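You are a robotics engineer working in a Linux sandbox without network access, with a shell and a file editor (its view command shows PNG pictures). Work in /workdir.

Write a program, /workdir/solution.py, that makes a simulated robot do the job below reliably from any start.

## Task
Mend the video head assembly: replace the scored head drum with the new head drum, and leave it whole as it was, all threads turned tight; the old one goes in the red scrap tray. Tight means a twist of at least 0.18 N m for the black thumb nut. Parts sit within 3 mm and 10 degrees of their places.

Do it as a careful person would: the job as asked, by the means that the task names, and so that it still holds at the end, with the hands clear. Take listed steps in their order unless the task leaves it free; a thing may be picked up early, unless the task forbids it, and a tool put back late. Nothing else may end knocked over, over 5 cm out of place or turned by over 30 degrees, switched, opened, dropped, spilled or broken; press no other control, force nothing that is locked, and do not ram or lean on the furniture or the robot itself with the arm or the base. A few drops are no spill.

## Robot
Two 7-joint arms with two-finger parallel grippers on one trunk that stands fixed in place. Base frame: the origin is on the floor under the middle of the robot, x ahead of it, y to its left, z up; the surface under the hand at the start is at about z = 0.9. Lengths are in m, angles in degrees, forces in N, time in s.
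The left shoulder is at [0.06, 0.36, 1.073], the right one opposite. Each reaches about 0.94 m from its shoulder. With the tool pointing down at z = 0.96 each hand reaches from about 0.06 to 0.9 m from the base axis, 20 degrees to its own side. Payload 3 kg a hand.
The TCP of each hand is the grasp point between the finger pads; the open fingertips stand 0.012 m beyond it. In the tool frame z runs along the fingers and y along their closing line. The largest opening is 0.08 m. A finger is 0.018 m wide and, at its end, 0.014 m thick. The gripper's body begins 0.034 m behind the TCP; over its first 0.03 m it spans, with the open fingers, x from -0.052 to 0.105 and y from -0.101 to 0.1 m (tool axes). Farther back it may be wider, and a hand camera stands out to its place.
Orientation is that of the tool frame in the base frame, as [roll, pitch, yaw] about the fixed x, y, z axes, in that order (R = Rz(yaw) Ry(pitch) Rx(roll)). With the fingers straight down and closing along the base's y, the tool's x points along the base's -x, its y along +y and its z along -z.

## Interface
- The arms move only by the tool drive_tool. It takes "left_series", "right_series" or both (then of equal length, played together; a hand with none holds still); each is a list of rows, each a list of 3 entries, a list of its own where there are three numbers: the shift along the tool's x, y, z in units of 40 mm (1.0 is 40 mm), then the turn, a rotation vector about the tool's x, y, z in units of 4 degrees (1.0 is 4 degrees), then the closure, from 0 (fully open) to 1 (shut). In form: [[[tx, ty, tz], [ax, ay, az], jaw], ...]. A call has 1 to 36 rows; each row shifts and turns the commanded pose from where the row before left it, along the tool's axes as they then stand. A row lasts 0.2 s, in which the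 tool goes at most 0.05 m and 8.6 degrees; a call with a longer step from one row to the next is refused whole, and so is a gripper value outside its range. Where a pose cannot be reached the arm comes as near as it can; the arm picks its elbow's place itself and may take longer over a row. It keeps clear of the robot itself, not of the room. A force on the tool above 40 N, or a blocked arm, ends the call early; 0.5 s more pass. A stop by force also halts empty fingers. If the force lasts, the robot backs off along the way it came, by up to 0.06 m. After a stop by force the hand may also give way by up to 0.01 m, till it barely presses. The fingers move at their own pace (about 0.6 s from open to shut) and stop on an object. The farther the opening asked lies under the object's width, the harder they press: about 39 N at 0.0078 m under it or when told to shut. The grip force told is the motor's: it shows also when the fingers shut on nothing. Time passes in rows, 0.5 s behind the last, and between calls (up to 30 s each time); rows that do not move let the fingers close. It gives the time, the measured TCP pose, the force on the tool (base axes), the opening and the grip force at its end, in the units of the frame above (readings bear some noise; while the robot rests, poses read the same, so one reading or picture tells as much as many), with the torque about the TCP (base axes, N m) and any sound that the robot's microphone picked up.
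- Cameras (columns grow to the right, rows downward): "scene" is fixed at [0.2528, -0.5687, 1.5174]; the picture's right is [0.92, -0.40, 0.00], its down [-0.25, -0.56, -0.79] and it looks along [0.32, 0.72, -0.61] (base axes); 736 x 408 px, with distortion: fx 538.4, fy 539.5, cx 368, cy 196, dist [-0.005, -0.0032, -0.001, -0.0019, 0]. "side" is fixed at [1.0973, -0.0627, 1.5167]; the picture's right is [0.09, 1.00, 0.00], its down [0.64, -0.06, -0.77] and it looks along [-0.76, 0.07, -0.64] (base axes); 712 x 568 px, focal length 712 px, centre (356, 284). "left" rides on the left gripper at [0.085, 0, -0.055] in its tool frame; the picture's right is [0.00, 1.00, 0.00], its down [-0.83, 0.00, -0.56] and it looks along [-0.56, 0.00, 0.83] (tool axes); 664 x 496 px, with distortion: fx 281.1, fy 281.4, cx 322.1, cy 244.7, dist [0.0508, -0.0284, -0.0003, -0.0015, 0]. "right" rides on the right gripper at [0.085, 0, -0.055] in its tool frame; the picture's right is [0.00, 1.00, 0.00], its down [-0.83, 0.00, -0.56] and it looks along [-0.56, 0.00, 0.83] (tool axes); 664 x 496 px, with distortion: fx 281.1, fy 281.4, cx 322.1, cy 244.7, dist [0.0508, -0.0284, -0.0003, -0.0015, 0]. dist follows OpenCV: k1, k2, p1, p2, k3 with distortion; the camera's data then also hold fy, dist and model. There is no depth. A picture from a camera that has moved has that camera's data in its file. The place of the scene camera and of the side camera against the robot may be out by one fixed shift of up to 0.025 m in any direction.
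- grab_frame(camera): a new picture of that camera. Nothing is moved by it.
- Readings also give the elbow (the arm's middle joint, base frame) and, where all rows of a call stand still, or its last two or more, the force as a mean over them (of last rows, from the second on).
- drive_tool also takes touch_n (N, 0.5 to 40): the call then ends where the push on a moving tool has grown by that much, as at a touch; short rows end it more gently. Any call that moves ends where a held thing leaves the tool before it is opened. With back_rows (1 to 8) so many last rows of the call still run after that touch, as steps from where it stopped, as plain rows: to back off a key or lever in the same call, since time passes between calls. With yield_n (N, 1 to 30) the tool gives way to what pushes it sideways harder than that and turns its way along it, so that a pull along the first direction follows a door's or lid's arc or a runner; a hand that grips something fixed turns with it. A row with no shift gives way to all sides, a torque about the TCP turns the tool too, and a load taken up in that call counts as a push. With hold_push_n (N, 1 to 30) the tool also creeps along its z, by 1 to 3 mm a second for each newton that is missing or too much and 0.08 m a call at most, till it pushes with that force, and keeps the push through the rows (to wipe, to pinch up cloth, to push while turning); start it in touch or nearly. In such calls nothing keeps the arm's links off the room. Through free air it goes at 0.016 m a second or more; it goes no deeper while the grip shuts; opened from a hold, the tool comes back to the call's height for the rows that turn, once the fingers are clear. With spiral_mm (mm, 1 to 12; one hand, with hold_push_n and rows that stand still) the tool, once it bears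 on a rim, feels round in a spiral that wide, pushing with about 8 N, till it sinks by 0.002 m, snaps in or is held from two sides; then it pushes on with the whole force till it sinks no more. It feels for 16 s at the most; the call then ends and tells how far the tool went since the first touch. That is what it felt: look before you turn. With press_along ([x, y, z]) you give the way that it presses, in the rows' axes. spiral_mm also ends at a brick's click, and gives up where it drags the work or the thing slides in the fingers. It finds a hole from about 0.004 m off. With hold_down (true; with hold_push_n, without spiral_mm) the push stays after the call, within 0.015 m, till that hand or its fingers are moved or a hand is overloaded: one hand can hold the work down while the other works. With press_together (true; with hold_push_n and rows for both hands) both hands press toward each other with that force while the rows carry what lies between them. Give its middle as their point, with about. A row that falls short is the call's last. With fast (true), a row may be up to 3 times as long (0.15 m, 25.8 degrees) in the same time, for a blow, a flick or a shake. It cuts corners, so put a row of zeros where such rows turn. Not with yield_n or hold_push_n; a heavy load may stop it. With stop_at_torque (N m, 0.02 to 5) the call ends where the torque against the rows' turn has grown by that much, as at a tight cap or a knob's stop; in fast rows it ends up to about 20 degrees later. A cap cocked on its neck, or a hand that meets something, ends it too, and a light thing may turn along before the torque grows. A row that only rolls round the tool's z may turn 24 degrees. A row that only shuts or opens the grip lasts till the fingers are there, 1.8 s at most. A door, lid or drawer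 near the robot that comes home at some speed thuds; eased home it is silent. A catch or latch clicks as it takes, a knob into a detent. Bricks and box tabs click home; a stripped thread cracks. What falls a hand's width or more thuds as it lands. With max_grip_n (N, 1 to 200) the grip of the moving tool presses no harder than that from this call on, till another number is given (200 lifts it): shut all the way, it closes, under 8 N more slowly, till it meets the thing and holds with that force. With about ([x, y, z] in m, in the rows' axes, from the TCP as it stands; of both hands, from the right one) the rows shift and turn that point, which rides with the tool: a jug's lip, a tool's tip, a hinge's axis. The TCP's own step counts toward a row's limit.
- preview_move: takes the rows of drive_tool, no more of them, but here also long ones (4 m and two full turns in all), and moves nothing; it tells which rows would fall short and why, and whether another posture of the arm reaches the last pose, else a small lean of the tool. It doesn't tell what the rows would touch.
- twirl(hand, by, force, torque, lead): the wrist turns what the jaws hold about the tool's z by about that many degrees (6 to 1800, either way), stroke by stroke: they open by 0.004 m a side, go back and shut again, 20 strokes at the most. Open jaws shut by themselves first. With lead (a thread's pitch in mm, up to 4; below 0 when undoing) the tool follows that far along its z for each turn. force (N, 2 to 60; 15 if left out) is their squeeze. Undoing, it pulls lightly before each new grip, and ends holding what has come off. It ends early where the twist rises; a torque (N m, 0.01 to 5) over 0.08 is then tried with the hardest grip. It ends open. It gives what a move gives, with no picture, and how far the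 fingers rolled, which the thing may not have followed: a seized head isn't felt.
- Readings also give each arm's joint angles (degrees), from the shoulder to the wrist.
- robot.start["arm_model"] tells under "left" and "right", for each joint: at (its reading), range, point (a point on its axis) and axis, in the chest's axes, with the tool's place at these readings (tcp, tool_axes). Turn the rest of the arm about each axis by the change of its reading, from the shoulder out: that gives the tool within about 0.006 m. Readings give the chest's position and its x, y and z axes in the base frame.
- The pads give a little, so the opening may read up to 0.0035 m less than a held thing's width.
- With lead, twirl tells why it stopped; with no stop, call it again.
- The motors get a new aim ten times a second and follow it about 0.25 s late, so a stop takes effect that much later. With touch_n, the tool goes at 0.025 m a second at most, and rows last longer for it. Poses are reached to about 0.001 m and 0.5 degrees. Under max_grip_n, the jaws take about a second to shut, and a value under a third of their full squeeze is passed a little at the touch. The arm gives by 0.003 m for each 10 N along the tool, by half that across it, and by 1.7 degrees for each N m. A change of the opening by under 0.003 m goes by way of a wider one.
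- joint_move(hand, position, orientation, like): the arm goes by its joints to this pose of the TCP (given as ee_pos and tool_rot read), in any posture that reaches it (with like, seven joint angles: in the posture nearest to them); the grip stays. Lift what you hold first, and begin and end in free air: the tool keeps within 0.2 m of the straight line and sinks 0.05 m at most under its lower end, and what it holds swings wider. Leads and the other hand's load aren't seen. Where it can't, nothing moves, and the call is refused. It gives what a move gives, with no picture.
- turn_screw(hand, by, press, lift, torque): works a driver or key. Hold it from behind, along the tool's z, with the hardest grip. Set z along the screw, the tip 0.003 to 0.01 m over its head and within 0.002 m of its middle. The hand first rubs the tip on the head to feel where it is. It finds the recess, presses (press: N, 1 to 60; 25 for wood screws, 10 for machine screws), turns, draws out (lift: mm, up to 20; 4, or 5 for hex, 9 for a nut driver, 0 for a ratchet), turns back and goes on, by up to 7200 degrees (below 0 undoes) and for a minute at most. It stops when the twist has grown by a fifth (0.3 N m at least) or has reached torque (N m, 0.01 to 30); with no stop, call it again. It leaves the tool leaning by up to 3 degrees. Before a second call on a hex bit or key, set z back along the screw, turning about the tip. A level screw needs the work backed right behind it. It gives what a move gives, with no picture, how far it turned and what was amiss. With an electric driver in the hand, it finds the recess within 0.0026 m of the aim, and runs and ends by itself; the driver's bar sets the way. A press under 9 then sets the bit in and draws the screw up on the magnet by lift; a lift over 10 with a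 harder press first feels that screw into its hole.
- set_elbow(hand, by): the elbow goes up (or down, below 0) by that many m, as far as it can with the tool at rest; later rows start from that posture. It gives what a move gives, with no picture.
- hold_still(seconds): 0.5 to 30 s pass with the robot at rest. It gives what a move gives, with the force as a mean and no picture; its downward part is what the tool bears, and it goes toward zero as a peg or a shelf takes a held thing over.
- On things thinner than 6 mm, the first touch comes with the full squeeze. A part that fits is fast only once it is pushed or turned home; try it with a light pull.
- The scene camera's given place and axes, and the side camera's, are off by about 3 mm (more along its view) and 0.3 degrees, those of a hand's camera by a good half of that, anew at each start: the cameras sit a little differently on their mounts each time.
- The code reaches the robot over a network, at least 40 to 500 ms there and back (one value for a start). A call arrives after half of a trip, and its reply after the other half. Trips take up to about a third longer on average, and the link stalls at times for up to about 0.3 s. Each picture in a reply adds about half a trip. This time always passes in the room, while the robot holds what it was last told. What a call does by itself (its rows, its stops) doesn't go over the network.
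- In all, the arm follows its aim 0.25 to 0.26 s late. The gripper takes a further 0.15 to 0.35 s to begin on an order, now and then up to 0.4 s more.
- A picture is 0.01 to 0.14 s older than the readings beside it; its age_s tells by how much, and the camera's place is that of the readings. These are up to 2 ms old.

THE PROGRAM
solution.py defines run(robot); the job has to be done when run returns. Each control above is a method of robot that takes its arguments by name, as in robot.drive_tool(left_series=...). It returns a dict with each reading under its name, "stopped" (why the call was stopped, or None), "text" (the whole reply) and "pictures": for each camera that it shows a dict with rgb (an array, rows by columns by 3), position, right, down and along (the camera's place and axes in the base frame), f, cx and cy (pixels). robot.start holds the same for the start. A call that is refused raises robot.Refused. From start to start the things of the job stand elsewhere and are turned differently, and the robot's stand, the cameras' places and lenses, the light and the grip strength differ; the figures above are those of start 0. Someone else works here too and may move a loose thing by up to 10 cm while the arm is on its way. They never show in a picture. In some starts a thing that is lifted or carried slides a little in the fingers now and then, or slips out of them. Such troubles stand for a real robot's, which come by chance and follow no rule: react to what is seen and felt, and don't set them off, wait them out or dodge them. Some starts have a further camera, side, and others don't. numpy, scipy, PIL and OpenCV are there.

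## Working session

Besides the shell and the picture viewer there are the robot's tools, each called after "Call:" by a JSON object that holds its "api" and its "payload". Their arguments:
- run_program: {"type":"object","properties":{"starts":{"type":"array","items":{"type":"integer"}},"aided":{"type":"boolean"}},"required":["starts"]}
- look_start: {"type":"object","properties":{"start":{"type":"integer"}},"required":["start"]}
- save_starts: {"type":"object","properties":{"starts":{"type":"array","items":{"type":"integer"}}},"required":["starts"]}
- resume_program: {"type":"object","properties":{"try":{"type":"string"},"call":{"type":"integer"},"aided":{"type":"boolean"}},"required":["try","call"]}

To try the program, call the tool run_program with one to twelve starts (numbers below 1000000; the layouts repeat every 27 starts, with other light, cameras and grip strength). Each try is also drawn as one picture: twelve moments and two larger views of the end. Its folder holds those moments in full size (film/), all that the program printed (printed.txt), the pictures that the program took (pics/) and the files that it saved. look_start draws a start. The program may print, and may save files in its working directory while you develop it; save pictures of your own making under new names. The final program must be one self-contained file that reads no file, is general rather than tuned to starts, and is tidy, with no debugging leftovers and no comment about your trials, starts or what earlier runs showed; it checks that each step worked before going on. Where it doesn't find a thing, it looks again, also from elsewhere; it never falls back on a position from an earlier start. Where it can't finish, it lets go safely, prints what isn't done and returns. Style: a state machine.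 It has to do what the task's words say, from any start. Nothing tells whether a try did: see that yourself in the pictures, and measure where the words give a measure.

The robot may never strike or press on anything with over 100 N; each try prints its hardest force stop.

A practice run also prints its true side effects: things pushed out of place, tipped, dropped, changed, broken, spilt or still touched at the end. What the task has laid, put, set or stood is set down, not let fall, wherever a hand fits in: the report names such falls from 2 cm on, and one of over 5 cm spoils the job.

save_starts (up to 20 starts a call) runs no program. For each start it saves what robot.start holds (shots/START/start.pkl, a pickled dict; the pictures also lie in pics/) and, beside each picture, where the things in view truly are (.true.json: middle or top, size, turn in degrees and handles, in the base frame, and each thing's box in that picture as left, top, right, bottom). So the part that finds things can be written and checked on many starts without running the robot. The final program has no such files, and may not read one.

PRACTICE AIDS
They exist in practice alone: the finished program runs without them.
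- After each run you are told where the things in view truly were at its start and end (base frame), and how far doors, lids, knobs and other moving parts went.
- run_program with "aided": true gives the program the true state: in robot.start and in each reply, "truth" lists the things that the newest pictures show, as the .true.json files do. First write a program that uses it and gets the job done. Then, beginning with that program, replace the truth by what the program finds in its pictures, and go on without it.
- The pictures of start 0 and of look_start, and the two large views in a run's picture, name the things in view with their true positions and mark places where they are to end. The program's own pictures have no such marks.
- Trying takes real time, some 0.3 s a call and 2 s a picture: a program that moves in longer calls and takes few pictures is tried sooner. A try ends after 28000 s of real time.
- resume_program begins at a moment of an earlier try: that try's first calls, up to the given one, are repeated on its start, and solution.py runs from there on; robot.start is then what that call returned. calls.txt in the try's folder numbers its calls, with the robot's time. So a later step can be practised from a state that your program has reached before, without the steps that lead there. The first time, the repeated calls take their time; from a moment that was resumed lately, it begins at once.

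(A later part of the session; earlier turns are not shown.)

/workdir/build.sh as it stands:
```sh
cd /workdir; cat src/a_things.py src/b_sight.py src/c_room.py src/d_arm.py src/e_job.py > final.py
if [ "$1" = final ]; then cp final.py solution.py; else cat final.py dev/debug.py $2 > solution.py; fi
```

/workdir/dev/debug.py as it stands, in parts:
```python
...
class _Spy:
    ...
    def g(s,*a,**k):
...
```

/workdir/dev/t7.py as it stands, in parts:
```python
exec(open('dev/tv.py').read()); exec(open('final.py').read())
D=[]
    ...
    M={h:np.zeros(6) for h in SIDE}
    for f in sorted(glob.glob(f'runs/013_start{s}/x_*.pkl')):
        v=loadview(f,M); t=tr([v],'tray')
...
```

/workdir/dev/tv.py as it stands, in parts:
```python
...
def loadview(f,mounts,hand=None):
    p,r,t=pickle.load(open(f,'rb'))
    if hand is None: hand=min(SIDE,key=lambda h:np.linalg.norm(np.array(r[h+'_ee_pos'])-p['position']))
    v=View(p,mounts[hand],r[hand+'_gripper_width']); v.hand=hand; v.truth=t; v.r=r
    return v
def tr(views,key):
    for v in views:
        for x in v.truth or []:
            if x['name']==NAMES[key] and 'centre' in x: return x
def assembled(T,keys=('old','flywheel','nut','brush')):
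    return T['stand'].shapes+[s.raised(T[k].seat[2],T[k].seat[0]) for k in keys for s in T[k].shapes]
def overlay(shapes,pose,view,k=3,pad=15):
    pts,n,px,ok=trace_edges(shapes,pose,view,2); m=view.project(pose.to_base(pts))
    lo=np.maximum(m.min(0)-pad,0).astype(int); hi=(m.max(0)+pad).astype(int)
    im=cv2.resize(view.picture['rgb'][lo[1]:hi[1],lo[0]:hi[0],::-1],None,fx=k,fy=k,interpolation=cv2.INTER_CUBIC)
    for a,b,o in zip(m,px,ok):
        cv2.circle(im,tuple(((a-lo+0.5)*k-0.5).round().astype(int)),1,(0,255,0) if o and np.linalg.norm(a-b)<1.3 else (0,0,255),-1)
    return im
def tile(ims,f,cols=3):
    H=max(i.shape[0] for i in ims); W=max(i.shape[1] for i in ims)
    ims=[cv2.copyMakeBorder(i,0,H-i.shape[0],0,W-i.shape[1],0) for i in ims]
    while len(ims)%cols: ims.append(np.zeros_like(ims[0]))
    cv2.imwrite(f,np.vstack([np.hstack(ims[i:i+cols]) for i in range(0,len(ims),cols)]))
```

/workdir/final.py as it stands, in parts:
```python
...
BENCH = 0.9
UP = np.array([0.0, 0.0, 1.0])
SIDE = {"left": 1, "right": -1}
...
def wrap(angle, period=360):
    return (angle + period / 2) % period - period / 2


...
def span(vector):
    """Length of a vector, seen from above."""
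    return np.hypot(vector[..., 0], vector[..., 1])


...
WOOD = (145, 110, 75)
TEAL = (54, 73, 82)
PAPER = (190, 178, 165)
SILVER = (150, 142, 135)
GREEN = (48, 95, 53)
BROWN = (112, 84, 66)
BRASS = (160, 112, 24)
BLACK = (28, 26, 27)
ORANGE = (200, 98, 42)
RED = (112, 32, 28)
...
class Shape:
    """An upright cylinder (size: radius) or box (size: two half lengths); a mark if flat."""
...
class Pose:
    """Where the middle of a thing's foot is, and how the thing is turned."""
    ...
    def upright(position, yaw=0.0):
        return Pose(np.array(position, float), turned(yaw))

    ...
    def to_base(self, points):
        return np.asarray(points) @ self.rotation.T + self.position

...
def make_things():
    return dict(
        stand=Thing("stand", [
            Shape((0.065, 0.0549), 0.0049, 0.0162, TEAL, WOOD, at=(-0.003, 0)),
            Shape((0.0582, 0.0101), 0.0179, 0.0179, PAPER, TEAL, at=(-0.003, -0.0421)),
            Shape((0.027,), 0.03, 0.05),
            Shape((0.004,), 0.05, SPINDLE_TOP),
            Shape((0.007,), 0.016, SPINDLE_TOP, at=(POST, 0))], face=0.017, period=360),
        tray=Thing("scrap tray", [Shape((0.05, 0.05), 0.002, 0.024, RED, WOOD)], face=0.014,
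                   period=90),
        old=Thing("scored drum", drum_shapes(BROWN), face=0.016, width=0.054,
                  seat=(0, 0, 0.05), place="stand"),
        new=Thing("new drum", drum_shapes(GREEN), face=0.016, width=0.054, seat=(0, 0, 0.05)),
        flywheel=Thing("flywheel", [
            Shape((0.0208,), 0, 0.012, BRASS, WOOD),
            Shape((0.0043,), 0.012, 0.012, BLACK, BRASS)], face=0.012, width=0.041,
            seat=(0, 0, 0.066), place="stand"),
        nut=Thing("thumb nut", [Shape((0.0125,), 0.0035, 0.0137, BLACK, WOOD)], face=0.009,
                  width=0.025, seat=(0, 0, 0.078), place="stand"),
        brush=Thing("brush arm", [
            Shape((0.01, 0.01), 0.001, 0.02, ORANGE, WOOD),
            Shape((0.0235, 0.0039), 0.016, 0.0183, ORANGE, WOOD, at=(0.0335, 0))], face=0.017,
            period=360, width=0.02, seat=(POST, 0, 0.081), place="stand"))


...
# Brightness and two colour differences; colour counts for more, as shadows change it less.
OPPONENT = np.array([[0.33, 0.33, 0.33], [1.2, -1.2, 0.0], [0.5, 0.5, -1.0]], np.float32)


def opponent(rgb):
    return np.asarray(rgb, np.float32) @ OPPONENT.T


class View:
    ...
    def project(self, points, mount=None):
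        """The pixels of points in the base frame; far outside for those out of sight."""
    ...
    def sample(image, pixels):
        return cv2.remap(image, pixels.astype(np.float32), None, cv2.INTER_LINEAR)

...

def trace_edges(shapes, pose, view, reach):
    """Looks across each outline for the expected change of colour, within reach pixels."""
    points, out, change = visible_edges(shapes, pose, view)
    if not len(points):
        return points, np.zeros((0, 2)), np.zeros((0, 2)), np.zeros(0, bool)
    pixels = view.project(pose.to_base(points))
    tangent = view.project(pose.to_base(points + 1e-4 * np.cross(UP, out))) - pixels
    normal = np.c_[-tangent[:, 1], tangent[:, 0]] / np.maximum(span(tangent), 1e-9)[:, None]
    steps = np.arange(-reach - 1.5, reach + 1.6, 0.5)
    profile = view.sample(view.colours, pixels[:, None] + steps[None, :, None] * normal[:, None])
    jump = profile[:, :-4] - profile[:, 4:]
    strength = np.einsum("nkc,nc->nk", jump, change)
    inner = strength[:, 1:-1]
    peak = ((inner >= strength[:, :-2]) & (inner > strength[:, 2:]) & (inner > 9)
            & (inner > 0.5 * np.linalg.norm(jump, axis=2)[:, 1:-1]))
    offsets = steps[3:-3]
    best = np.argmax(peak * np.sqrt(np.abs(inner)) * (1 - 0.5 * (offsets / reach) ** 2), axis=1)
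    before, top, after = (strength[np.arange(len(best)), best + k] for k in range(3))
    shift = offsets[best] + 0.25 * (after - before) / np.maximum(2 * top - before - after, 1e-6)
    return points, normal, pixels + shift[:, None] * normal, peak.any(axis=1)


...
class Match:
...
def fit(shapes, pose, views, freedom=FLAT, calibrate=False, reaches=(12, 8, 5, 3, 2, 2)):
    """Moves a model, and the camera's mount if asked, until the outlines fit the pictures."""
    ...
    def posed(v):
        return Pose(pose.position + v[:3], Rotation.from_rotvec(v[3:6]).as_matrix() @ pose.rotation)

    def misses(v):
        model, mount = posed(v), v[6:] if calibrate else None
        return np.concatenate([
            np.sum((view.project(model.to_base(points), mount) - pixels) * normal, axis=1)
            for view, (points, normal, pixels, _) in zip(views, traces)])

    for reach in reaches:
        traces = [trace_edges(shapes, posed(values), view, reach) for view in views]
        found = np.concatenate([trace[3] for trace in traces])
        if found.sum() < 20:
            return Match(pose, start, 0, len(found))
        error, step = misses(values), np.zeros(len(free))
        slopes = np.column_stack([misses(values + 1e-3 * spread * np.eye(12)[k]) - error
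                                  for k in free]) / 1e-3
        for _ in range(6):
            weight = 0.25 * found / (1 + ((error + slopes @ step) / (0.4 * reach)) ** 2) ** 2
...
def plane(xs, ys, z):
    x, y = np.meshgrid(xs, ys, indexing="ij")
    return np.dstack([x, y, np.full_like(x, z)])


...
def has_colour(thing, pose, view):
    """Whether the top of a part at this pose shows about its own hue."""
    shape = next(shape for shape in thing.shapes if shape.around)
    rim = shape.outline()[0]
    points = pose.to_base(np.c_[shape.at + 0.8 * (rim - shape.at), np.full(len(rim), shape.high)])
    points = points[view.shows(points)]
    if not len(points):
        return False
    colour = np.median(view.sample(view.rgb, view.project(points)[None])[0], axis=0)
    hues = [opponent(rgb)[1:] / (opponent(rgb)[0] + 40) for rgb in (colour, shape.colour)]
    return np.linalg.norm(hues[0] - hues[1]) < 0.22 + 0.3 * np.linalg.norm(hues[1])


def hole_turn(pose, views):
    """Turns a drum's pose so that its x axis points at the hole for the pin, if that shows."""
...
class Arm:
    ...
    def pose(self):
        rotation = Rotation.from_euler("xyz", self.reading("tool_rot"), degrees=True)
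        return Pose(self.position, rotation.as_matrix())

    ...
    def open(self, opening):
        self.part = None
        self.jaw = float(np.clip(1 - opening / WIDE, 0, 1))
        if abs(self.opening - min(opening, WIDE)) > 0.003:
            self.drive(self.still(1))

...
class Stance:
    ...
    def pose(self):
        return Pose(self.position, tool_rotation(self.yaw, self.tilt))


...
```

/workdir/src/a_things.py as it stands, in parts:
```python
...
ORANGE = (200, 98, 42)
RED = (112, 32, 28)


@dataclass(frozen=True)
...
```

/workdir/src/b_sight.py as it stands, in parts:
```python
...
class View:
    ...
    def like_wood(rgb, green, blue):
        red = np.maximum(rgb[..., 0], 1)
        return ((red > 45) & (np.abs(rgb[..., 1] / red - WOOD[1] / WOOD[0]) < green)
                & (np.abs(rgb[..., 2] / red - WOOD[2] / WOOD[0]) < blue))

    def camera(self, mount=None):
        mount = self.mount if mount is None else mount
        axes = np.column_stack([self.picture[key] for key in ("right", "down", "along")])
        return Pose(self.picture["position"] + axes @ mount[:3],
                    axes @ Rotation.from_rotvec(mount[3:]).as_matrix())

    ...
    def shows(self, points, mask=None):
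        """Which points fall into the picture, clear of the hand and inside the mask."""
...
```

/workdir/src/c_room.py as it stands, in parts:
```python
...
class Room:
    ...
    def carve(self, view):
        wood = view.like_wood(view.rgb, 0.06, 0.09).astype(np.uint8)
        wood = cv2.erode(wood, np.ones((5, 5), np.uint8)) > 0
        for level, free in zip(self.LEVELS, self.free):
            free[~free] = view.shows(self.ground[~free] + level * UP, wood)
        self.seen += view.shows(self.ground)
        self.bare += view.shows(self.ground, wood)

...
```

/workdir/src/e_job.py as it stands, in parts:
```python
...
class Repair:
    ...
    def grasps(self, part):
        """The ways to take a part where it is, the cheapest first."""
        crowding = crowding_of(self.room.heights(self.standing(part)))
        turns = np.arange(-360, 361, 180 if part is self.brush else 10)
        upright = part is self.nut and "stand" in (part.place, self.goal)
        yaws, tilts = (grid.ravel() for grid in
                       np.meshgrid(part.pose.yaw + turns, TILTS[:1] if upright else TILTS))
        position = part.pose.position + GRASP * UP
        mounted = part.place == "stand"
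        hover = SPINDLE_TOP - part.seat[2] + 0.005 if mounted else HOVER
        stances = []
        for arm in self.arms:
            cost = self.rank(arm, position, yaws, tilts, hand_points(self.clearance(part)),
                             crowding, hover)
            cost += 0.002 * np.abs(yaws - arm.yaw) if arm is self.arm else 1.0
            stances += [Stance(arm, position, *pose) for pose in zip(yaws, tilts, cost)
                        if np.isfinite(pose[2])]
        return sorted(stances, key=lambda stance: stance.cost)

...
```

View /workdir/v/a.png

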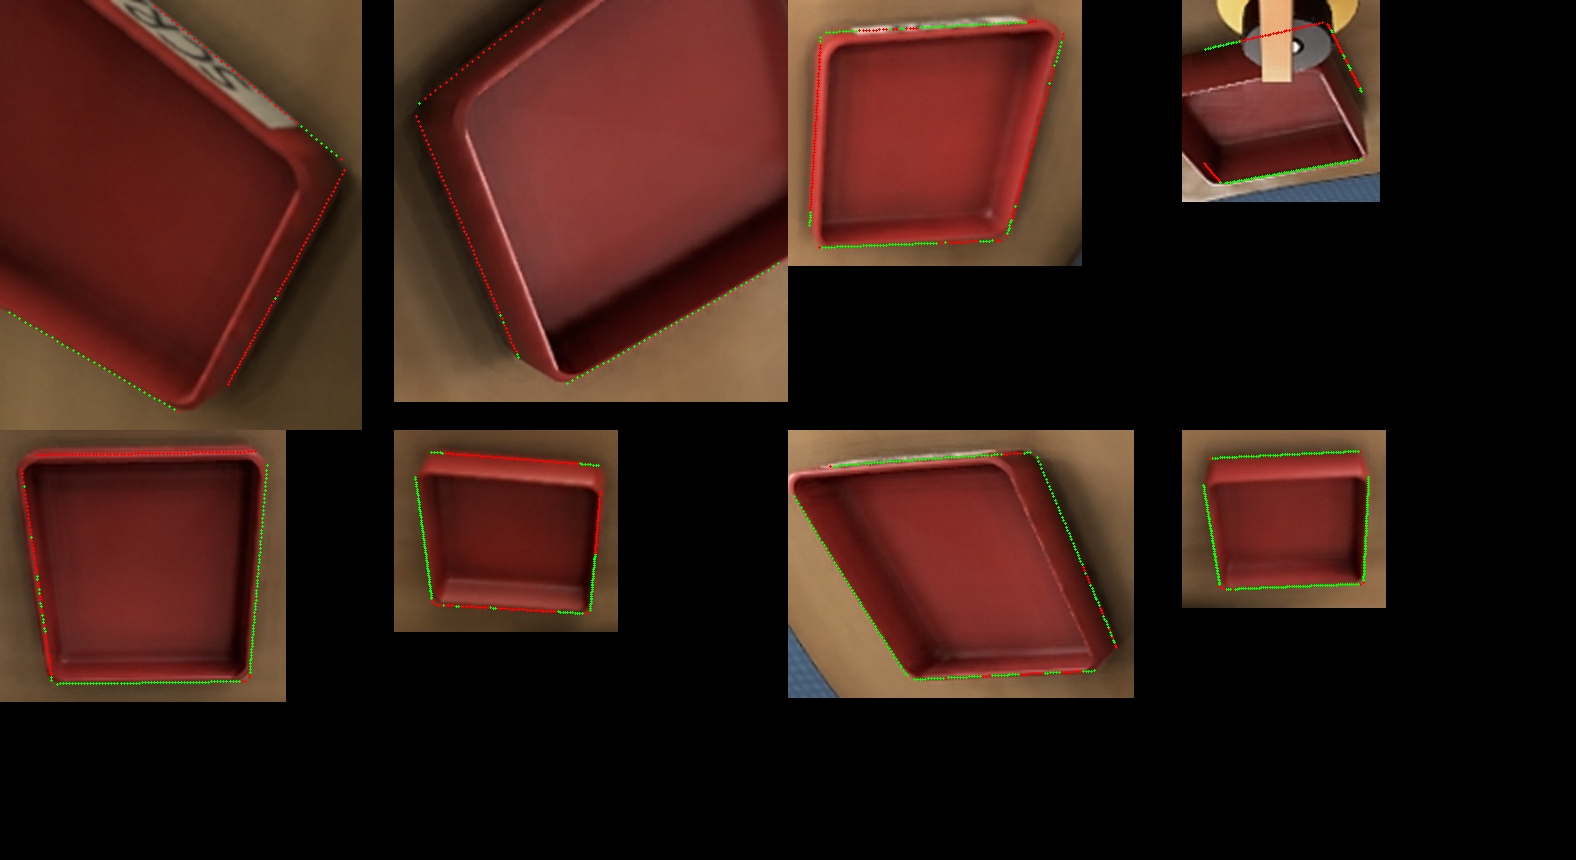

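```bash
cd /workdir; cat dev/t1.py; ls runs/0{03,04,05,06,07,08,09,10,11,12,14}_start0 | grep pkl | tr '\n' ' '
```

```text
exec(open('dev/tv.py').read())
ims=[]
for s in (1,4,6,26):
    T=make_things(); M={h:np.zeros(6) for h in SIDE}
    V=[loadview(f'runs/013_start{s}/x_s{k}{h}.pkl',M) for k in (0,1) for h in 'lr']
    for key in ('stand','new','tray'):
        t0=time.time(); th=T[key]; t=tr(V,key); sh=assembled(T) if key=='stand' else th.shapes
        out=[]
        for i,v in enumerate(V):
            for sc,p in likely_poses(th,v,BENCH,(0.7,0),0.4):
                q,_,share=fit(sh,p,[v])
                out.append((share,sc,i,q))
        out.sort(key=lambda a:-a[0]*a[1])
        print(s,key,f'{time.time()-t0:.1f}s',' | '.join(f"v{i} {sc:.2f} {share:.2f} {(q.position-t['centre'])[:2]*1000} {wrap(q.yaw-t['yaw'],th.period or 1e-3):.0f}" for share,sc,i,q in out[:6]))
        th.pose=out[0][3]
        if key=='new':
            h=hole_turn(th.pose,[V[out[0][2]]]); print('   hole',None if h is None else wrap(h.yaw-t['yaw']))
    C=[loadview(f,M) for f in sorted(glob.glob(f'runs/013_start{s}/x_c*.pkl'))]
    t0=time.time(); t=tr(C,'stand')
    poses=[fit(assembled(T),T['stand'].pose,[v]) for v in C]
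    print('  single',[( (q.position-t['centre'])[:2]*1000,round(sh,2)) for q,_,sh in poses])
    q,m,share=fit(assembled(T),T['stand'].pose,C,calibrate=True)
    print('  CAL',(q.position-t['centre'])[:2]*1000,round(wrap(q.yaw-t['yaw']),1),m[:3]*1000,np.degrees(m[3:])*10,round(share,2),f'{time.time()-t0:.1f}s')
    M[C[0].hand][:]=m
    poses=[fit(assembled(T),q,[v]) for v in C]
    print('  single',[( (q.position-t['centre'])[:2]*1000,round(sh,2)) for q,_,sh in poses])
    if s in (4,26): ims+=[overlay(assembled(T),q,v,2) for v in C]
tile(ims,'v/a.png')
x_ob.pkl x_v0.pkl x_v1.pkl x_v2.pkl x_v3.pkl x_v4.pkl x_v5.pkl x_c0.pkl x_c1.pkl x_c2.pkl x_c3.pkl x_c4.pkl x_c4side.pkl x_c5.pkl x_n0.pkl x_ob.pkl x_p0.pkl x_p1.pkl x_n1.pkl x_t0.pkl x_t1.pkl x_t2.pkl x_t0.pkl x_a0.pkl x_a1.pkl x_a2.pkl x_d0.pkl x_d1.pkl x_d2.pkl x_d3.pkl x_d4.pkl x_f0.pkl x_f1.pkl x_f2.pkl x_f3.pkl x_ob.pkl x_s0.pkl x_s1.pkl x_s2.pkl x_a2.pkl x_d0.pkl x_d2.pkl x_d3.pkl x_d4.pkl x_f0.pkl x_f1.pkl x_f2.pkl x_f3.pkl x_n0.pkl x_n1.pkl x_n2.pkl x_n3.pkl x_n4.pkl x_a2.pkl x_d0.pkl x_d2.pkl x_d3.pkl x_d4.pkl x_f0.pkl x_f1.pkl x_f2.pkl x_f3.pkl x_n0.pkl x_n1.pkl x_n2.pkl x_n3.pkl x_n4.pkl x_i-12.pkl x_i0.pkl x_i6.pkl x_fly.pkl x_flyheld.pkl x_nutheld.pkl x_nuton.pkl x_seat.pkl x_t0.pkl x_t1.pkl x_t2.pkl x_g0.pkl x_g1.pkl x_g2.pkl x_g3.pkl x_h0.pkl x_h1.pkl x_h2.pkl 
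```

```bash
cd /workdir; cat > dev/t8.py <<'E'
exec(open('dev/tv.py').read()); exec(open('final.py').read())
lin=opponent
def mk(c,gain):
    M=OPPONENT*np.float32([[gain],[1],[1]])
    return lambda rgb:(np.float32(110+c)*np.log(np.asarray(rgb,np.float32)+c))@M.T
T=make_things(); T['tray'].shapes=[Shape((0.0487,0.0487),0.002,0.025,RED,WOOD)]
for name,fn in (('lin',lin),('log40',mk(40,1)),('log40g.6',mk(40,.6)),('log20g.6',mk(20,.6))):
    opponent=fn; res={k:[] for k in ('tray','stand','new')}; cal=[]; hole=[]
    for s in (1,4,6,26):
        M={h:np.zeros(6) for h in SIDE}
        V=[loadview(f,M) for f in sorted(glob.glob(f'runs/013_start{s}/x_*.pkl'))]
        C=[loadview(f,M) for f in sorted(glob.glob(f'runs/013_start{s}/x_c*.pkl'))]; t=tr(C,'stand')
        m=fit(assembled(T),Pose.upright([*t['centre'][:2],BENCH],t['yaw']),C,calibrate=True); M[C[0].hand][:]=m.mount
        cal.append(np.r_[(m.pose.position-t['centre'])[:2]*1000,m.share*10])
        for v in V:
            for k in res:
                t=tr([v],k)
                if not t: continue
                m=fit(assembled(T) if k=='stand' else T[k].shapes,Pose.upright([t['centre'][0]+.002,t['centre'][1]-.002,BENCH],t['yaw']),[v])
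                if m.shown>120:
                    res[k].append((m.share,span(m.pose.position-t['centre'])*1000))
                    if k=='new':
                        h=hole_turn(m.pose,[v]); hole.append(np.nan if h is None else wrap(h.yaw-t['yaw']))
    print(name,'cal',*cal); print('   hole',np.array(hole))
    for k,a in res.items():
        a=np.array(a); print('  ',k,len(a),'share%',np.percentile(a[:,0]*100,[0,10,50]),'err',np.percentile(a[:,1],[50,90,100]))
E
python3 dev/t8.py
```

```text
lin cal [-0.1 -0.5  3.9] [-1.3 -0.4  5.9] [-0.4 -0.3  7.8] [-0.3  0.   5.3]
   hole [-0.   nan  nan  nan -0.2 -0.4 -0.3 -0.4  nan -0.6 -0.2 -0.2  0.1 -0.2  nan  0.3  0.6 -0.1 -0.3 -0.2 -0.7 -0.7 -0.2 -0.6 -4.3 -1.4  0.3  1.   0.8  0.4  0.9  0.2  0.6]
   tray 33 share% [21.7 51.4 75.5] err [ 2.3  6.7 16.6]
   stand 44 share% [48.7 76.9 86.2] err [1.2 3.5 6.6]
   new 33 share% [ 60.6  70.6 100. ] err [1.2 2.7 3. ]
log40 cal [ 0.  -0.7  4.5] [-1.3 -0.4  5.5] [-0.4 -0.3  8.2] [-0.3 -0.   5.9]
   hole [-0.2  nan  nan  nan -0.6 -0.7 -0.5 -0.6  nan -0.1 -0.6 -0.7  0.3 -0.7  nan  0.2  0.6 -0.9 -0.   0.2 -0.7 -0.5 -0.2 -0.5 -5.6 -1.2  0.8  0.7  1.   0.6  0.8 -0.   0.7]
   tray 33 share% [59.1 72.2 80.2] err [ 2.5  6.4 17.5]
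   stand 44 share% [51.1 78.2 89. ] err [1.4 3.1 4.1]
   new 33 share% [ 63.4  86.5 100. ] err [1.4 2.7 3.3]
log40g.6 cal [ 0.  -0.6  4.4] [-1.2 -0.4  5.3] [-0.4 -0.3  7.9] [-0.3 -0.2  6.2]
   hole [-0.4  nan  nan  nan -0.3  0.2 -0.7 -0.   nan -0.8 -0.5 -0.8 -0.  -0.2  nan  0.8 -0.  -0.5  0.1  0.2 -0.4 -0.3 -0.5 -0.4 -5.1 -1.3  0.4 -0.7 -0.  -0.1  0.8 -0.4  0.5]
   tray 33 share% [60.  68.8 78.6] err [ 2.3  6.2 16.6]
   stand 44 share% [63.3 78.2 90.1] err [1.4 3.1 4.2]
   new 33 share% [ 46.5  96.6 100. ] err [1.2 3.  4.5]
log20g.6 cal [ 0.  -0.7  4.5] [-1.2 -0.4  5.3] [-0.4 -0.2  7.9] [-0.3 -0.2  6.1]
   hole [-0.5  nan  nan  nan -0.5 -0.1 -0.9 -0.1  nan -0.9 -0.4 -0.7 -0.1 -0.2  nan  0.9 -0.1 -0.4  0.2  0.3 -0.4  0.1 -0.7 -0.2 -5.4 -1.3  0.4 -0.8  0.1  0.1  0.4 -0.4  0.7]
   tray 33 share% [57.9 64.  78.2] err [ 2.3  6.3 16.8]
   stand 44 share% [64.2 76.8 89.8] err [1.4 3.1 4.3]
   new 33 share% [ 45.2  95.  100. ] err [1.2 2.9 4.9]
```

```bash
cd /workdir; python3 - <<'E'
import re
p='src/b_sight.py'; s=open(p).read()
s=s.replace('''OPPONENT = np.array([[0.33, 0.33, 0.33], [1.2, -1.2, 0.0], [0.5, 0.5, -1.0]], np.float32)


def opponent(rgb):
    return np.asarray(rgb, np.float32) @ OPPONENT.T
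''','''OPPONENT = np.array([[0.28, 0.28, 0.28], [1.2, -1.2, 0.0], [0.5, 0.5, -1.0]], np.float32)


def opponent(rgb):
    return 150 * np.log1p(np.asarray(rgb, np.float32) / 40) @ OPPONENT.T
''')
s=s.replace('def trace_edges(shapes, pose, view, reach):','def trace_edges(shapes, pose, view, reach, mount=None):')
s=s.replace('''    pixels = view.project(pose.to_base(points))
    tangent = view.project(pose.to_base(points + 1e-4 * np.cross(UP, out))) - pixels''','''    pixels = view.project(pose.to_base(points), mount)
    tangent = view.project(pose.to_base(points + 1e-4 * np.cross(UP, out)), mount) - pixels''')
s=s.replace('''        traces = [trace_edges(shapes, posed(values), view, reach) for view in views]''','''        mount = values[6:] if calibrate else None
        traces = [trace_edges(shapes, posed(values), view, reach, mount) for view in views]''')
s=s.replace('''    hues = [opponent(rgb)[1:] / (opponent(rgb)[0] + 40) for rgb in (colour, shape.colour)]
    return np.linalg.norm(hues[0] - hues[1]) < 0.22 + 0.3 * np.linalg.norm(hues[1])''','''    hues = [opponent(rgb)[1:] for rgb in (colour, shape.colour)]
    return np.linalg.norm(hues[0] - hues[1]) < 33 + 0.3 * np.linalg.norm(hues[1])''')
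open(p,'w').write(s)
p='src/a_things.py'; s=open(p).read()
s=s.replace('''[Shape((0.05, 0.05), 0.002, 0.024, RED, WOOD)], face=0.014,
                   period=90),''','''[Shape((0.0487, 0.0487), 0.002, 0.025, RED, WOOD)],
                   face=0.014, period=90),''')
open(p,'w').write(s)
E
sh build.sh; cat > dev/t8.py <<'E'
exec(open('dev/tv.py').read()); exec(open('final.py').read())
T=make_things(); ims=[]
res={k:[] for k in ('tray','stand','new')}; cal=[]; hole=[]
for s in (1,4,6,26):
    M={h:np.zeros(6) for h in SIDE}; F=sorted(glob.glob(f'runs/013_start{s}/x_*.pkl'))
    V=[loadview(f,M) for f in F]
    C=[loadview(f,M) for f in sorted(glob.glob(f'runs/013_start{s}/x_c*.pkl'))]; t=tr(C,'stand')
    m=fit(assembled(T),Pose.upright([*t['centre'][:2],BENCH],t['yaw']),C,calibrate=True); M[C[0].hand][:]=m.mount
    cal.append(np.r_[(m.pose.position-t['centre'])[:2]*1000,m.share*10,m.mount[:3]*1000])
    for f,v in zip(F,V):
        for k in res:
            t=tr([v],k)
            if not t: continue
            sh=assembled(T) if k=='stand' else T[k].shapes
            m=fit(sh,Pose.upright([t['centre'][0]+.002,t['centre'][1]-.002,BENCH],t['yaw']),[v])
            if m.shown>120:
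                e=span(m.pose.position-t['centre'])*1000
                res[k].append((m.share,e))
                if e>5: print(s,f[-8:],k,round(e,1),round(m.share,2),m.shown); ims.append(overlay(sh,m.pose,v,2,20))
                if k=='new':
                    h=hole_turn(m.pose,[v]); hole.append(np.nan if h is None else wrap(h.yaw-t['yaw']))
print('cal',*cal); print('   hole',np.array(hole))
for k,a in res.items():
    a=np.array(a); print('  ',k,len(a),'share%',np.percentile(a[:,0]*100,[0,10,50]),'err',np.percentile(a[:,1],[50,90,100]))
tile(ims,'v/a.png',4)
for n in 'WOOD TEAL PAPER SILVER GREEN BROWN BRASS BLACK ORANGE RED'.split(): print(n,opponent(eval(n)),end=' ')
E
python3 dev/t8.py
```

```text
4 x_b0.pkl tray 7.4 0.76 143
4 x_b2.pkl tray 8.7 0.72 162
4 _s0l.pkl tray 18.3 0.88 130
6 _s0l.pkl tray 6.4 0.83 157
6 _s2l.pkl tray 6.2 0.79 252
26 _s2l.pkl tray 5.5 0.76 252
cal [-0.2 -0.5  9.1  1.2 -1.4 -0.1] [-0.9 -0.4  8.  -0.1  1.6  0.2] [-0.4 -0.4  9.3 -0.2  0.5  1.9] [-0.3 -0.1  8.8 -0.4 -1.4 -2.2]
   hole [-0.2  nan  nan  nan -0.4 -0.5 -0.5 -0.4  nan -0.4 -0.4 -0.6  0.5 -0.4  nan  0.6  0.4 -0.7 -0.   0.2 -0.6 -0.4 -0.3 -0.5 -5.5 -1.2  0.6  0.3  0.6  0.4  0.8 -0.2  0.7]
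   tray 33 share% [64.7 71.9 79.4] err [ 2.   6.4 18.3]
   stand 44 share% [64.  78.  90.4] err [1.  3.  4.1]
   new 33 share% [ 58.7  90.1 100. ] err [1.  2.6 3.2]
WOOD [164.2  37.7  55.6] TEAL [126.3 -33.1 -25.3] PAPER [213.3   9.6  13.2] SILVER [191.1   7.7   9.1] GREEN [119.6 -77.   23.8] BROWN [144.5  36.6  38.8] BRASS [143.4  49.4 150.3] BLACK [65.   5.4 -0. ] ORANGE [157.4  99.6 119.6] RED [103.  134.5  64.6] 
```

```bash
cd /workdir; python3 - <<'E'
p='src/c_room.py'; s=open(p).read()
s=s.replace('''        wood = view.like_wood(view.rgb, 0.06, 0.09).astype(np.uint8)
        wood = cv2.erode(wood, np.ones((5, 5), np.uint8)) > 0
        for level, free in zip(self.LEVELS, self.free):
            free[~free] = view.shows(self.ground[~free] + level * UP, wood)
''','''        wood = view.like_wood(view.rgb, 0.06, 0.09)
        low = wood | view.hued(RED, 40) | view.hued(CLOTH, 24)
        wood, low = (cv2.erode(np.uint8(mask), np.ones((5, 5))) > 0 for mask in (wood, low))
        for level, free in zip(self.LEVELS, self.free):
            free[~free] = view.shows(self.ground[~free] + level * UP, low if level > 0.02 else wood)
''')
open(p,'w').write(s)
p='src/b_sight.py'; s=open(p).read()
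s=s.replace('''    def camera(self, mount=None):''','''    def hued(self, colour, tolerance):
        return span(self.colours[..., 1:] - opponent(colour)[1:]) < tolerance

    def camera(self, mount=None):''')
open(p,'w').write(s)
p='src/a_things.py'; s=open(p).read()
s=s.replace('''RED = (112, 32, 28)
''','''RED = (112, 32, 28)
CLOTH = (65, 100, 135)
''')
open(p,'w').write(s)
E
sh build.sh; python3 dev/t3.py
```

```text
1 survey 14.7 edge 0.5800000000000003
   stand [ 1.3 -2.7] 0.3
   tray [ 2.1 -1.9] -1.8
   new [ 2.8 -2.8] 1.0
   brush arm    left yaw -103 tilt 0 cost 1.44 -> bench [668.  240.  915.5] yaw -103 cost 0.49  0.2s
   thumb nut    left yaw -93 tilt 0 cost 0.94 -> bench [732.  320.  915.5] yaw -93 cost 0.64  0.2s
   flywheel     left yaw -93 tilt 0 cost 0.86 -> bench [668.  400.  915.5] yaw -93 cost 0.93  0.3s
   scored drum  left yaw -93 tilt 0 cost 0.48 -> tray [705.1 -60.9 919.5] yaw -133 cost 0.00  0.4s
   new drum     left yaw 25 tilt 0 cost 0.30 -> stand [766.3 108.3 965.5] yaw -63 cost 0.48  0.7s
   flywheel     left yaw 27 tilt 0 cost 0.00 -> stand [766.3 108.3 981.5] yaw 57 cost 0.92  1.4s
   thumb nut    left yaw 27 tilt 0 cost 0.00 -> stand [766.3 108.3 993.5] yaw 47 cost 0.96  0.6s
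   brush arm    left yaw -103 tilt 0 cost 0.26 -> stand [777.7 159.  996.5] yaw -103 cost 0.44  0.1s
4 survey 15.6 edge 0.6200000000000003
   stand [-1.4  0.4] 0.5
   tray [-0.7  2.5] 0.0
   new [-4.9  0.5] 4.3
   brush arm    left yaw -83 tilt 0 cost 1.44 -> bench [796.  224.  915.5] yaw -83 cost 0.53  0.2s
   thumb nut    left yaw -93 tilt 0 cost 0.94 -> bench [700.  240.  915.5] yaw -93 cost 0.55  0.2s
   flywheel     left yaw -93 tilt 0 cost 0.88 -> bench [764.  320.  915.5] yaw -93 cost 0.79  0.3s
   scored drum  left yaw -93 tilt 0 cost 0.52 -> bench [668.  -80.  915.5] yaw -123 cost 1.91  0.8s
   scored drum  right yaw 57 tilt 0 cost 1.00 -> tray [ 787.3 -105.5  919.5] yaw 39 cost 0.00  0.4s
   new drum     left yaw -184 tilt -25 cost 3.58 -> bench [716.  432.  915.5] yaw -154 cost 3.74  0.4s
   new drum     left yaw -134 tilt 0 cost 0.10 -> stand [742.6  60.4 965.5] yaw -113 cost 0.56  0.3s
   flywheel     left yaw -133 tilt 0 cost 0.00 -> stand [742.6  60.4 981.5] yaw -113 cost 0.90  0.7s
   thumb nut    left yaw -133 tilt 0 cost 0.00 -> stand [742.6  60.4 993.5] yaw -133 cost 0.98  0.3s
   brush arm    left yaw -83 tilt 0 cost 0.10 -> stand [736.7 112.1 996.5] yaw -83 cost 0.44  0.2s
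6 survey 16.9 edge 0.5760000000000003
   stand [-2.1 -0.8] -0.0
   tray [-0.2 -1.5] -0.0
   new [-2.1  1.3] 3.6
   brush arm    left yaw -83 tilt 20 cost 3.54 -> bench [668.   64.  915.5] yaw -83 cost 2.55  0.3s
   thumb nut    right yaw 67 tilt 0 cost 3.00 -> bench [ 652.  -128.   915.5] yaw 67 cost 1.16  0.2s
   flywheel     right yaw 67 tilt 5 cost 1.36 -> bench [620.  144.  915.5] yaw 67 cost 2.56  0.3s
   scored drum  right yaw -73 tilt -20 cost 3.51 -> tray [ 726.8 -244.5  919.5] yaw 45 cost 2.42  0.4s
   new drum     right yaw 1 tilt 0 cost 0.15 -> stand [780.9 -67.8 965.5] yaw 97 cost 1.62  0.5s
   flywheel     right yaw -3 tilt 0 cost 0.01 -> stand [780.9 -67.8 981.5] yaw 77 cost 1.92  1.6s
   thumb nut    right yaw -3 tilt 0 cost 0.00 -> stand [780.9 -67.8 993.5] yaw 67 cost 2.00  0.3s
   brush arm    right yaw 97 tilt 5 cost 0.70 -> stand [774.6 -16.2 996.5] yaw 97 cost 2.72  0.1s
26 survey 13.8 edge 0.48800000000000016
   stand [ 1.4 -0.5] 0.5
   tray [-0.5  0.8] -0.6
   new [-1.7  2.1] 2.2
   brush arm    left yaw -82 tilt 0 cost 1.56 -> bench [668.   48.  915.5] yaw -82 cost 0.51  0.3s
   thumb nut    left yaw -92 tilt 0 cost 0.96 -> bench [572.   96.  915.5] yaw -92 cost 0.56  0.2s
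   flywheel     left yaw -92 tilt 0 cost 0.86 -> bench [556.  192.  915.5] yaw -92 cost 1.21  0.3s
   scored drum  right yaw 218 tilt -20 cost 4.63 -> tray [ 712.5 -261.2  919.5] yaw 44 cost 8.22  0.9s
   new drum     right yaw 130 tilt 0 cost 1.51 -> stand [570.4 -89.5 965.5] yaw 128 cost 0.60  0.2s
   flywheel     right yaw 128 tilt 0 cost 0.01 -> stand [570.4 -89.5 981.5] yaw 108 cost 0.84  0.8s
   thumb nut    right yaw 128 tilt 0 cost 0.00 -> stand [570.4 -89.5 993.5] yaw 118 cost 0.94  0.4s
   brush arm    right yaw 98 tilt 0 cost 0.06 -> stand [563.5 -38.  996.5] yaw 98 cost 0.56  0.1s
```

View /workdir/v/a.png

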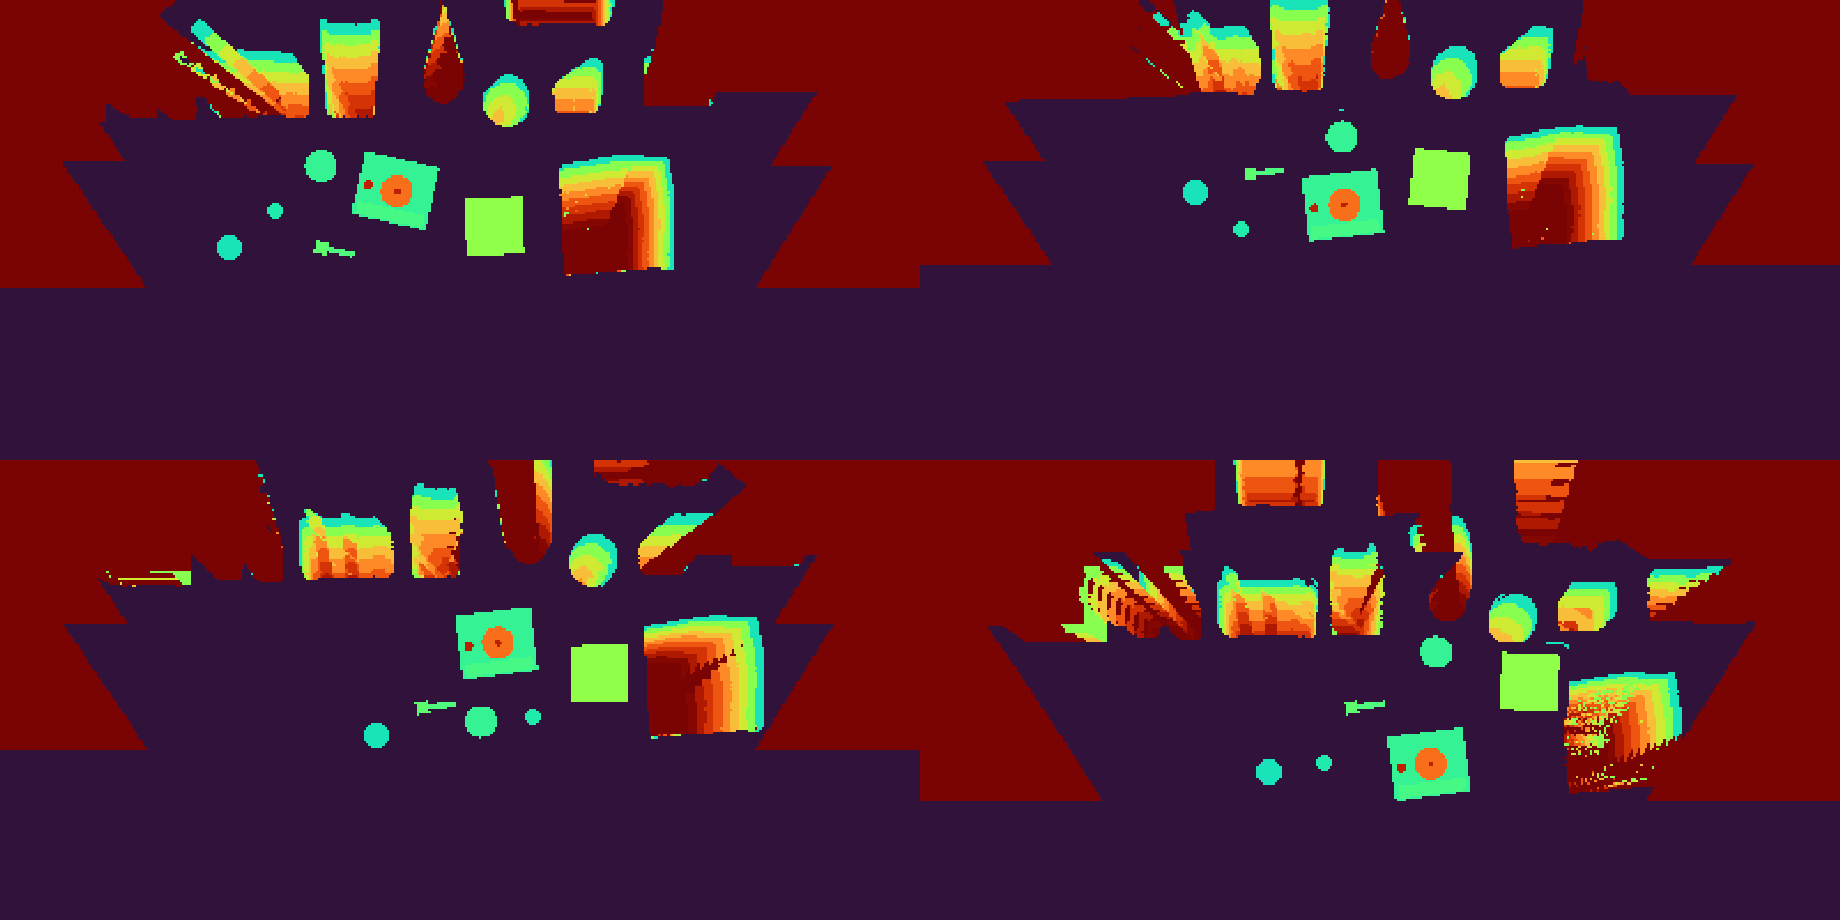

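```bash
cd /workdir; cat > dev/t9.py <<'E'
exec(open('dev/tv.py').read()); exec(open('final.py').read())
for s,c in ((1,(0.69,-0.27)),(4,(0.77,-0.29)),(6,(0.71,-0.43)),(26,(0.63,-0.41))):
    M={h:np.zeros(6) for h in SIDE}
    for f in sorted(glob.glob(f'runs/013_start{s}/x_s*r.pkl')):
        v=loadview(f,M); g=plane(c[0]+np.arange(-.04,.04,.002),c[1]+np.arange(-.04,.04,.002),0.902); g=g[v.shows(g)]
        if len(g)<100: continue
        px=v.project(g)[None]; o=v.sample(v.colours,px)[0]
        print(s,f[-7:-4],np.median(v.sample(v.rgb,px)[0],0),np.median(o,0),o.std(0))
print(opponent(CLOTH))
E
python3 dev/t9.py
```

```text
1 s0r [ 70.2  89.8 112.5] [148.2 -29.6 -36.6] [2.8 1.  0.8]
1 s1r [ 72.7  93.8 118.3] [152.  -30.8 -37.9] [2.9 1.3 1. ]
1 s2r [ 77.3  99.9 125.5] [157.4 -31.7 -38.4] [2.8 1.5 1.1]
4 s0r [ 68.2  88.9 114. ] [147.5 -31.7 -39.9] [2.3 1.1 0.7]
4 s1r [ 66.8  87.  111. ] [145.6 -31.1 -38.9] [4.  1.3 1. ]
4 s2r [ 70.4  93.  120.1] [151.3 -33.3 -41.6] [4.4 1.8 1.3]
6 s0r [ 76.4  98.8 125.4] [156.7 -31.7 -39.4] [2.3 1.2 0.8]
6 s1r [ 78.3 100.8 127.3] [158.5 -31.2 -38.7] [3.1 1.5 1.1]
26 s0r [ 73.9  95.8 122.2] [154.1 -31.7 -39.6] [4.7 1.3 1.1]
26 s1r [ 79.8 104.3 133.9] [161.7 -33.2 -41.6] [4.2 1.7 1.4]
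[155.1 -51.8 -55. ]
```

```bash
cd /workdir; sed -i 's/^CLOTH = .*/CLOTH = (73, 95, 120)/' src/a_things.py; sed -i 's/view.hued(CLOTH, 24)/view.hued(CLOTH, 13)/' src/c_room.py; sh build.sh; python3 dev/t3.py | grep -E "survey|drum|brush"
```

```text
1 survey 13.6 edge 0.5800000000000003
   brush arm    left yaw -103 tilt 0 cost 1.44 -> bench [668.  240.  915.5] yaw -103 cost 0.49  0.2s
   scored drum  left yaw -93 tilt 0 cost 0.48 -> tray [705.1 -60.9 919.5] yaw -133 cost 0.00  0.4s
   new drum     left yaw 25 tilt 0 cost 0.30 -> stand [766.3 108.3 965.5] yaw -63 cost 0.48  0.2s
   brush arm    left yaw -103 tilt 0 cost 0.26 -> stand [777.7 159.  996.5] yaw -103 cost 0.44  0.1s
4 survey 13.0 edge 0.6200000000000003
   brush arm    left yaw -83 tilt 0 cost 1.44 -> bench [796.  224.  915.5] yaw -83 cost 0.53  0.3s
   scored drum  left yaw -93 tilt 0 cost 0.52 -> bench [668.  -80.  915.5] yaw -123 cost 1.91  0.7s
   scored drum  right yaw 57 tilt 0 cost 1.00 -> tray [ 787.3 -105.5  919.5] yaw 39 cost 0.00  0.4s
   new drum     left yaw -184 tilt -25 cost 3.58 -> bench [716.  432.  915.5] yaw -154 cost 3.74  0.4s
   new drum     left yaw -134 tilt 0 cost 0.10 -> stand [742.6  60.4 965.5] yaw -113 cost 0.56  0.3s
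   brush arm    left yaw -83 tilt 0 cost 0.10 -> stand [736.7 112.1 996.5] yaw -83 cost 0.44  0.1s
6 survey 12.0 edge 0.5760000000000003
   brush arm    left yaw -83 tilt 20 cost 3.54 -> bench [668.   64.  915.5] yaw -83 cost 2.55  0.2s
   scored drum  right yaw 67 tilt 5 cost 1.02 -> tray [ 726.8 -244.5  919.5] yaw 136 cost 0.50  0.2s
   new drum     right yaw 41 tilt 0 cost 0.05 -> stand [780.9 -67.8 965.5] yaw 137 cost 1.64  0.4s
   brush arm    right yaw 97 tilt 5 cost 0.62 -> stand [774.6 -16.2 996.5] yaw 97 cost 2.72  0.2s
26 survey 12.0 edge 0.48800000000000016
   brush arm    left yaw -82 tilt 0 cost 1.56 -> bench [668.   48.  915.5] yaw -82 cost 0.51  0.3s
   scored drum  right yaw 88 tilt 0 cost 1.52 -> tray [ 712.5 -261.2  919.5] yaw -48 cost 0.08  0.3s
   new drum     right yaw 130 tilt 0 cost 1.43 -> stand [570.4 -89.5 965.5] yaw 128 cost 0.60  0.2s
   brush arm    right yaw 98 tilt 0 cost 0.06 -> stand [563.5 -38.  996.5] yaw 98 cost 0.56  0.1s
```

```bash
cd /workdir; python3 - <<'E'
p='src/e_job.py'; s=open(p).read()
s=s.replace('''            cost += 0.002 * np.abs(yaws - arm.yaw) if arm is self.arm else 1.0
''','''            cost += 0.002 * np.abs(yaws - arm.yaw) if arm is self.arm else 1.0
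            cost += 0.1 * np.abs(tilts) * mounted
''')
open(p,'w').write(s)
E
sh build.sh
```

```text
(no output)
```

Call:
{"api": "run_program", "payload": {"starts": [0], "aided": true}}

```text
start 0: the program ran to its end; ended at 700 s after 219 calls; force stops 0; side effects: none; picture: runs/015_start0/film.png
truly, at the start (base frame, m): video head stand middle [0.6, -0.017, 0.946], turned -115.0 degrees; new head drum middle [0.555, 0.146, 0.908], turned -53.0 degrees; brass flywheel disc middle [0.599, -0.02, 0.972], turned -115.0 degrees; black thumb nut middle [0.599, -0.02, 0.985], turned -115.0 degrees; orange brush arm middle [0.611, 0.006, 0.991], turned -115.0 degrees; scored head drum middle [0.599, -0.02, 0.958], turned -115.0 degrees; red scrap tray top [0.657, -0.21, 0.904], turned -96.0 degrees; red scrap tray middle [0.657, -0.21, 0.912], turned -96.0 degrees; rechargeable cell middle [0.813, 0.19, 0.93], turned -90.0 degrees; rechargeable cell middle [0.813, 0.24, 0.93], turned -90.0 degrees; rechargeable cell middle [0.813, 0.29, 0.93], turned -90.0 degrees; rechargeable cell middle [0.847, 0.24, 0.93], turned -90.0 degrees; cell tester test key middle [0.817, 0.09, 0.921], slid to -0.0 (shut 0.0, open 0.002); lens cloth middle [0.623, -0.372, 0.9]; cell block middle [0.83, 0.24, 0.912], turned -90.0 degrees; rechargeable cell middle [0.847, 0.29, 0.93], turned -90.0 degrees
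truly, at the end (base frame, m): video head stand middle [0.6, -0.017, 0.946], turned -115.0 degrees; new head drum middle [0.599, -0.02, 0.958], turned -114.0 degrees; brass flywheel disc middle [0.599, -0.02, 0.972], turned -146.0 degrees; black thumb nut middle [0.599, -0.02, 0.985], turned -31.0 degrees; orange brush arm middle [0.611, 0.006, 0.991], turned -115.0 degrees; scored head drum middle [0.657, -0.208, 0.912], turned -80.0 degrees; red scrap tray top [0.657, -0.21, 0.904], turned -96.0 degrees; lens cloth middle [0.623, -0.372, 0.9]; red scrap tray middle [0.657, -0.21, 0.912], turned -96.0 degrees
truly, parts that move: cell tester test key slides from 0 (shut) to 2 (open) mm: -0 at the start, -0 to -0 on the way, -0 at the end; media drawer slides from 0 (shut) to 360 (open) mm: 0 at the start, 0 to 0 on the way, 0 at the end; tape drawer slides from 0 (shut) to 360 (open) mm: 0 at the start, 0 to 0 on the way, 0 at the end; parcel scale tare button slides from 0 (shut) to 2 (open) mm: -0 at the start, -0 to -0 on the way, -0 at the end
Trying again: the flywheel does not go down to its seat
Trying again: the flywheel does not go down to its seat
Done: the new drum is in, the nut is tight and the scored drum lies in the tray.
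```

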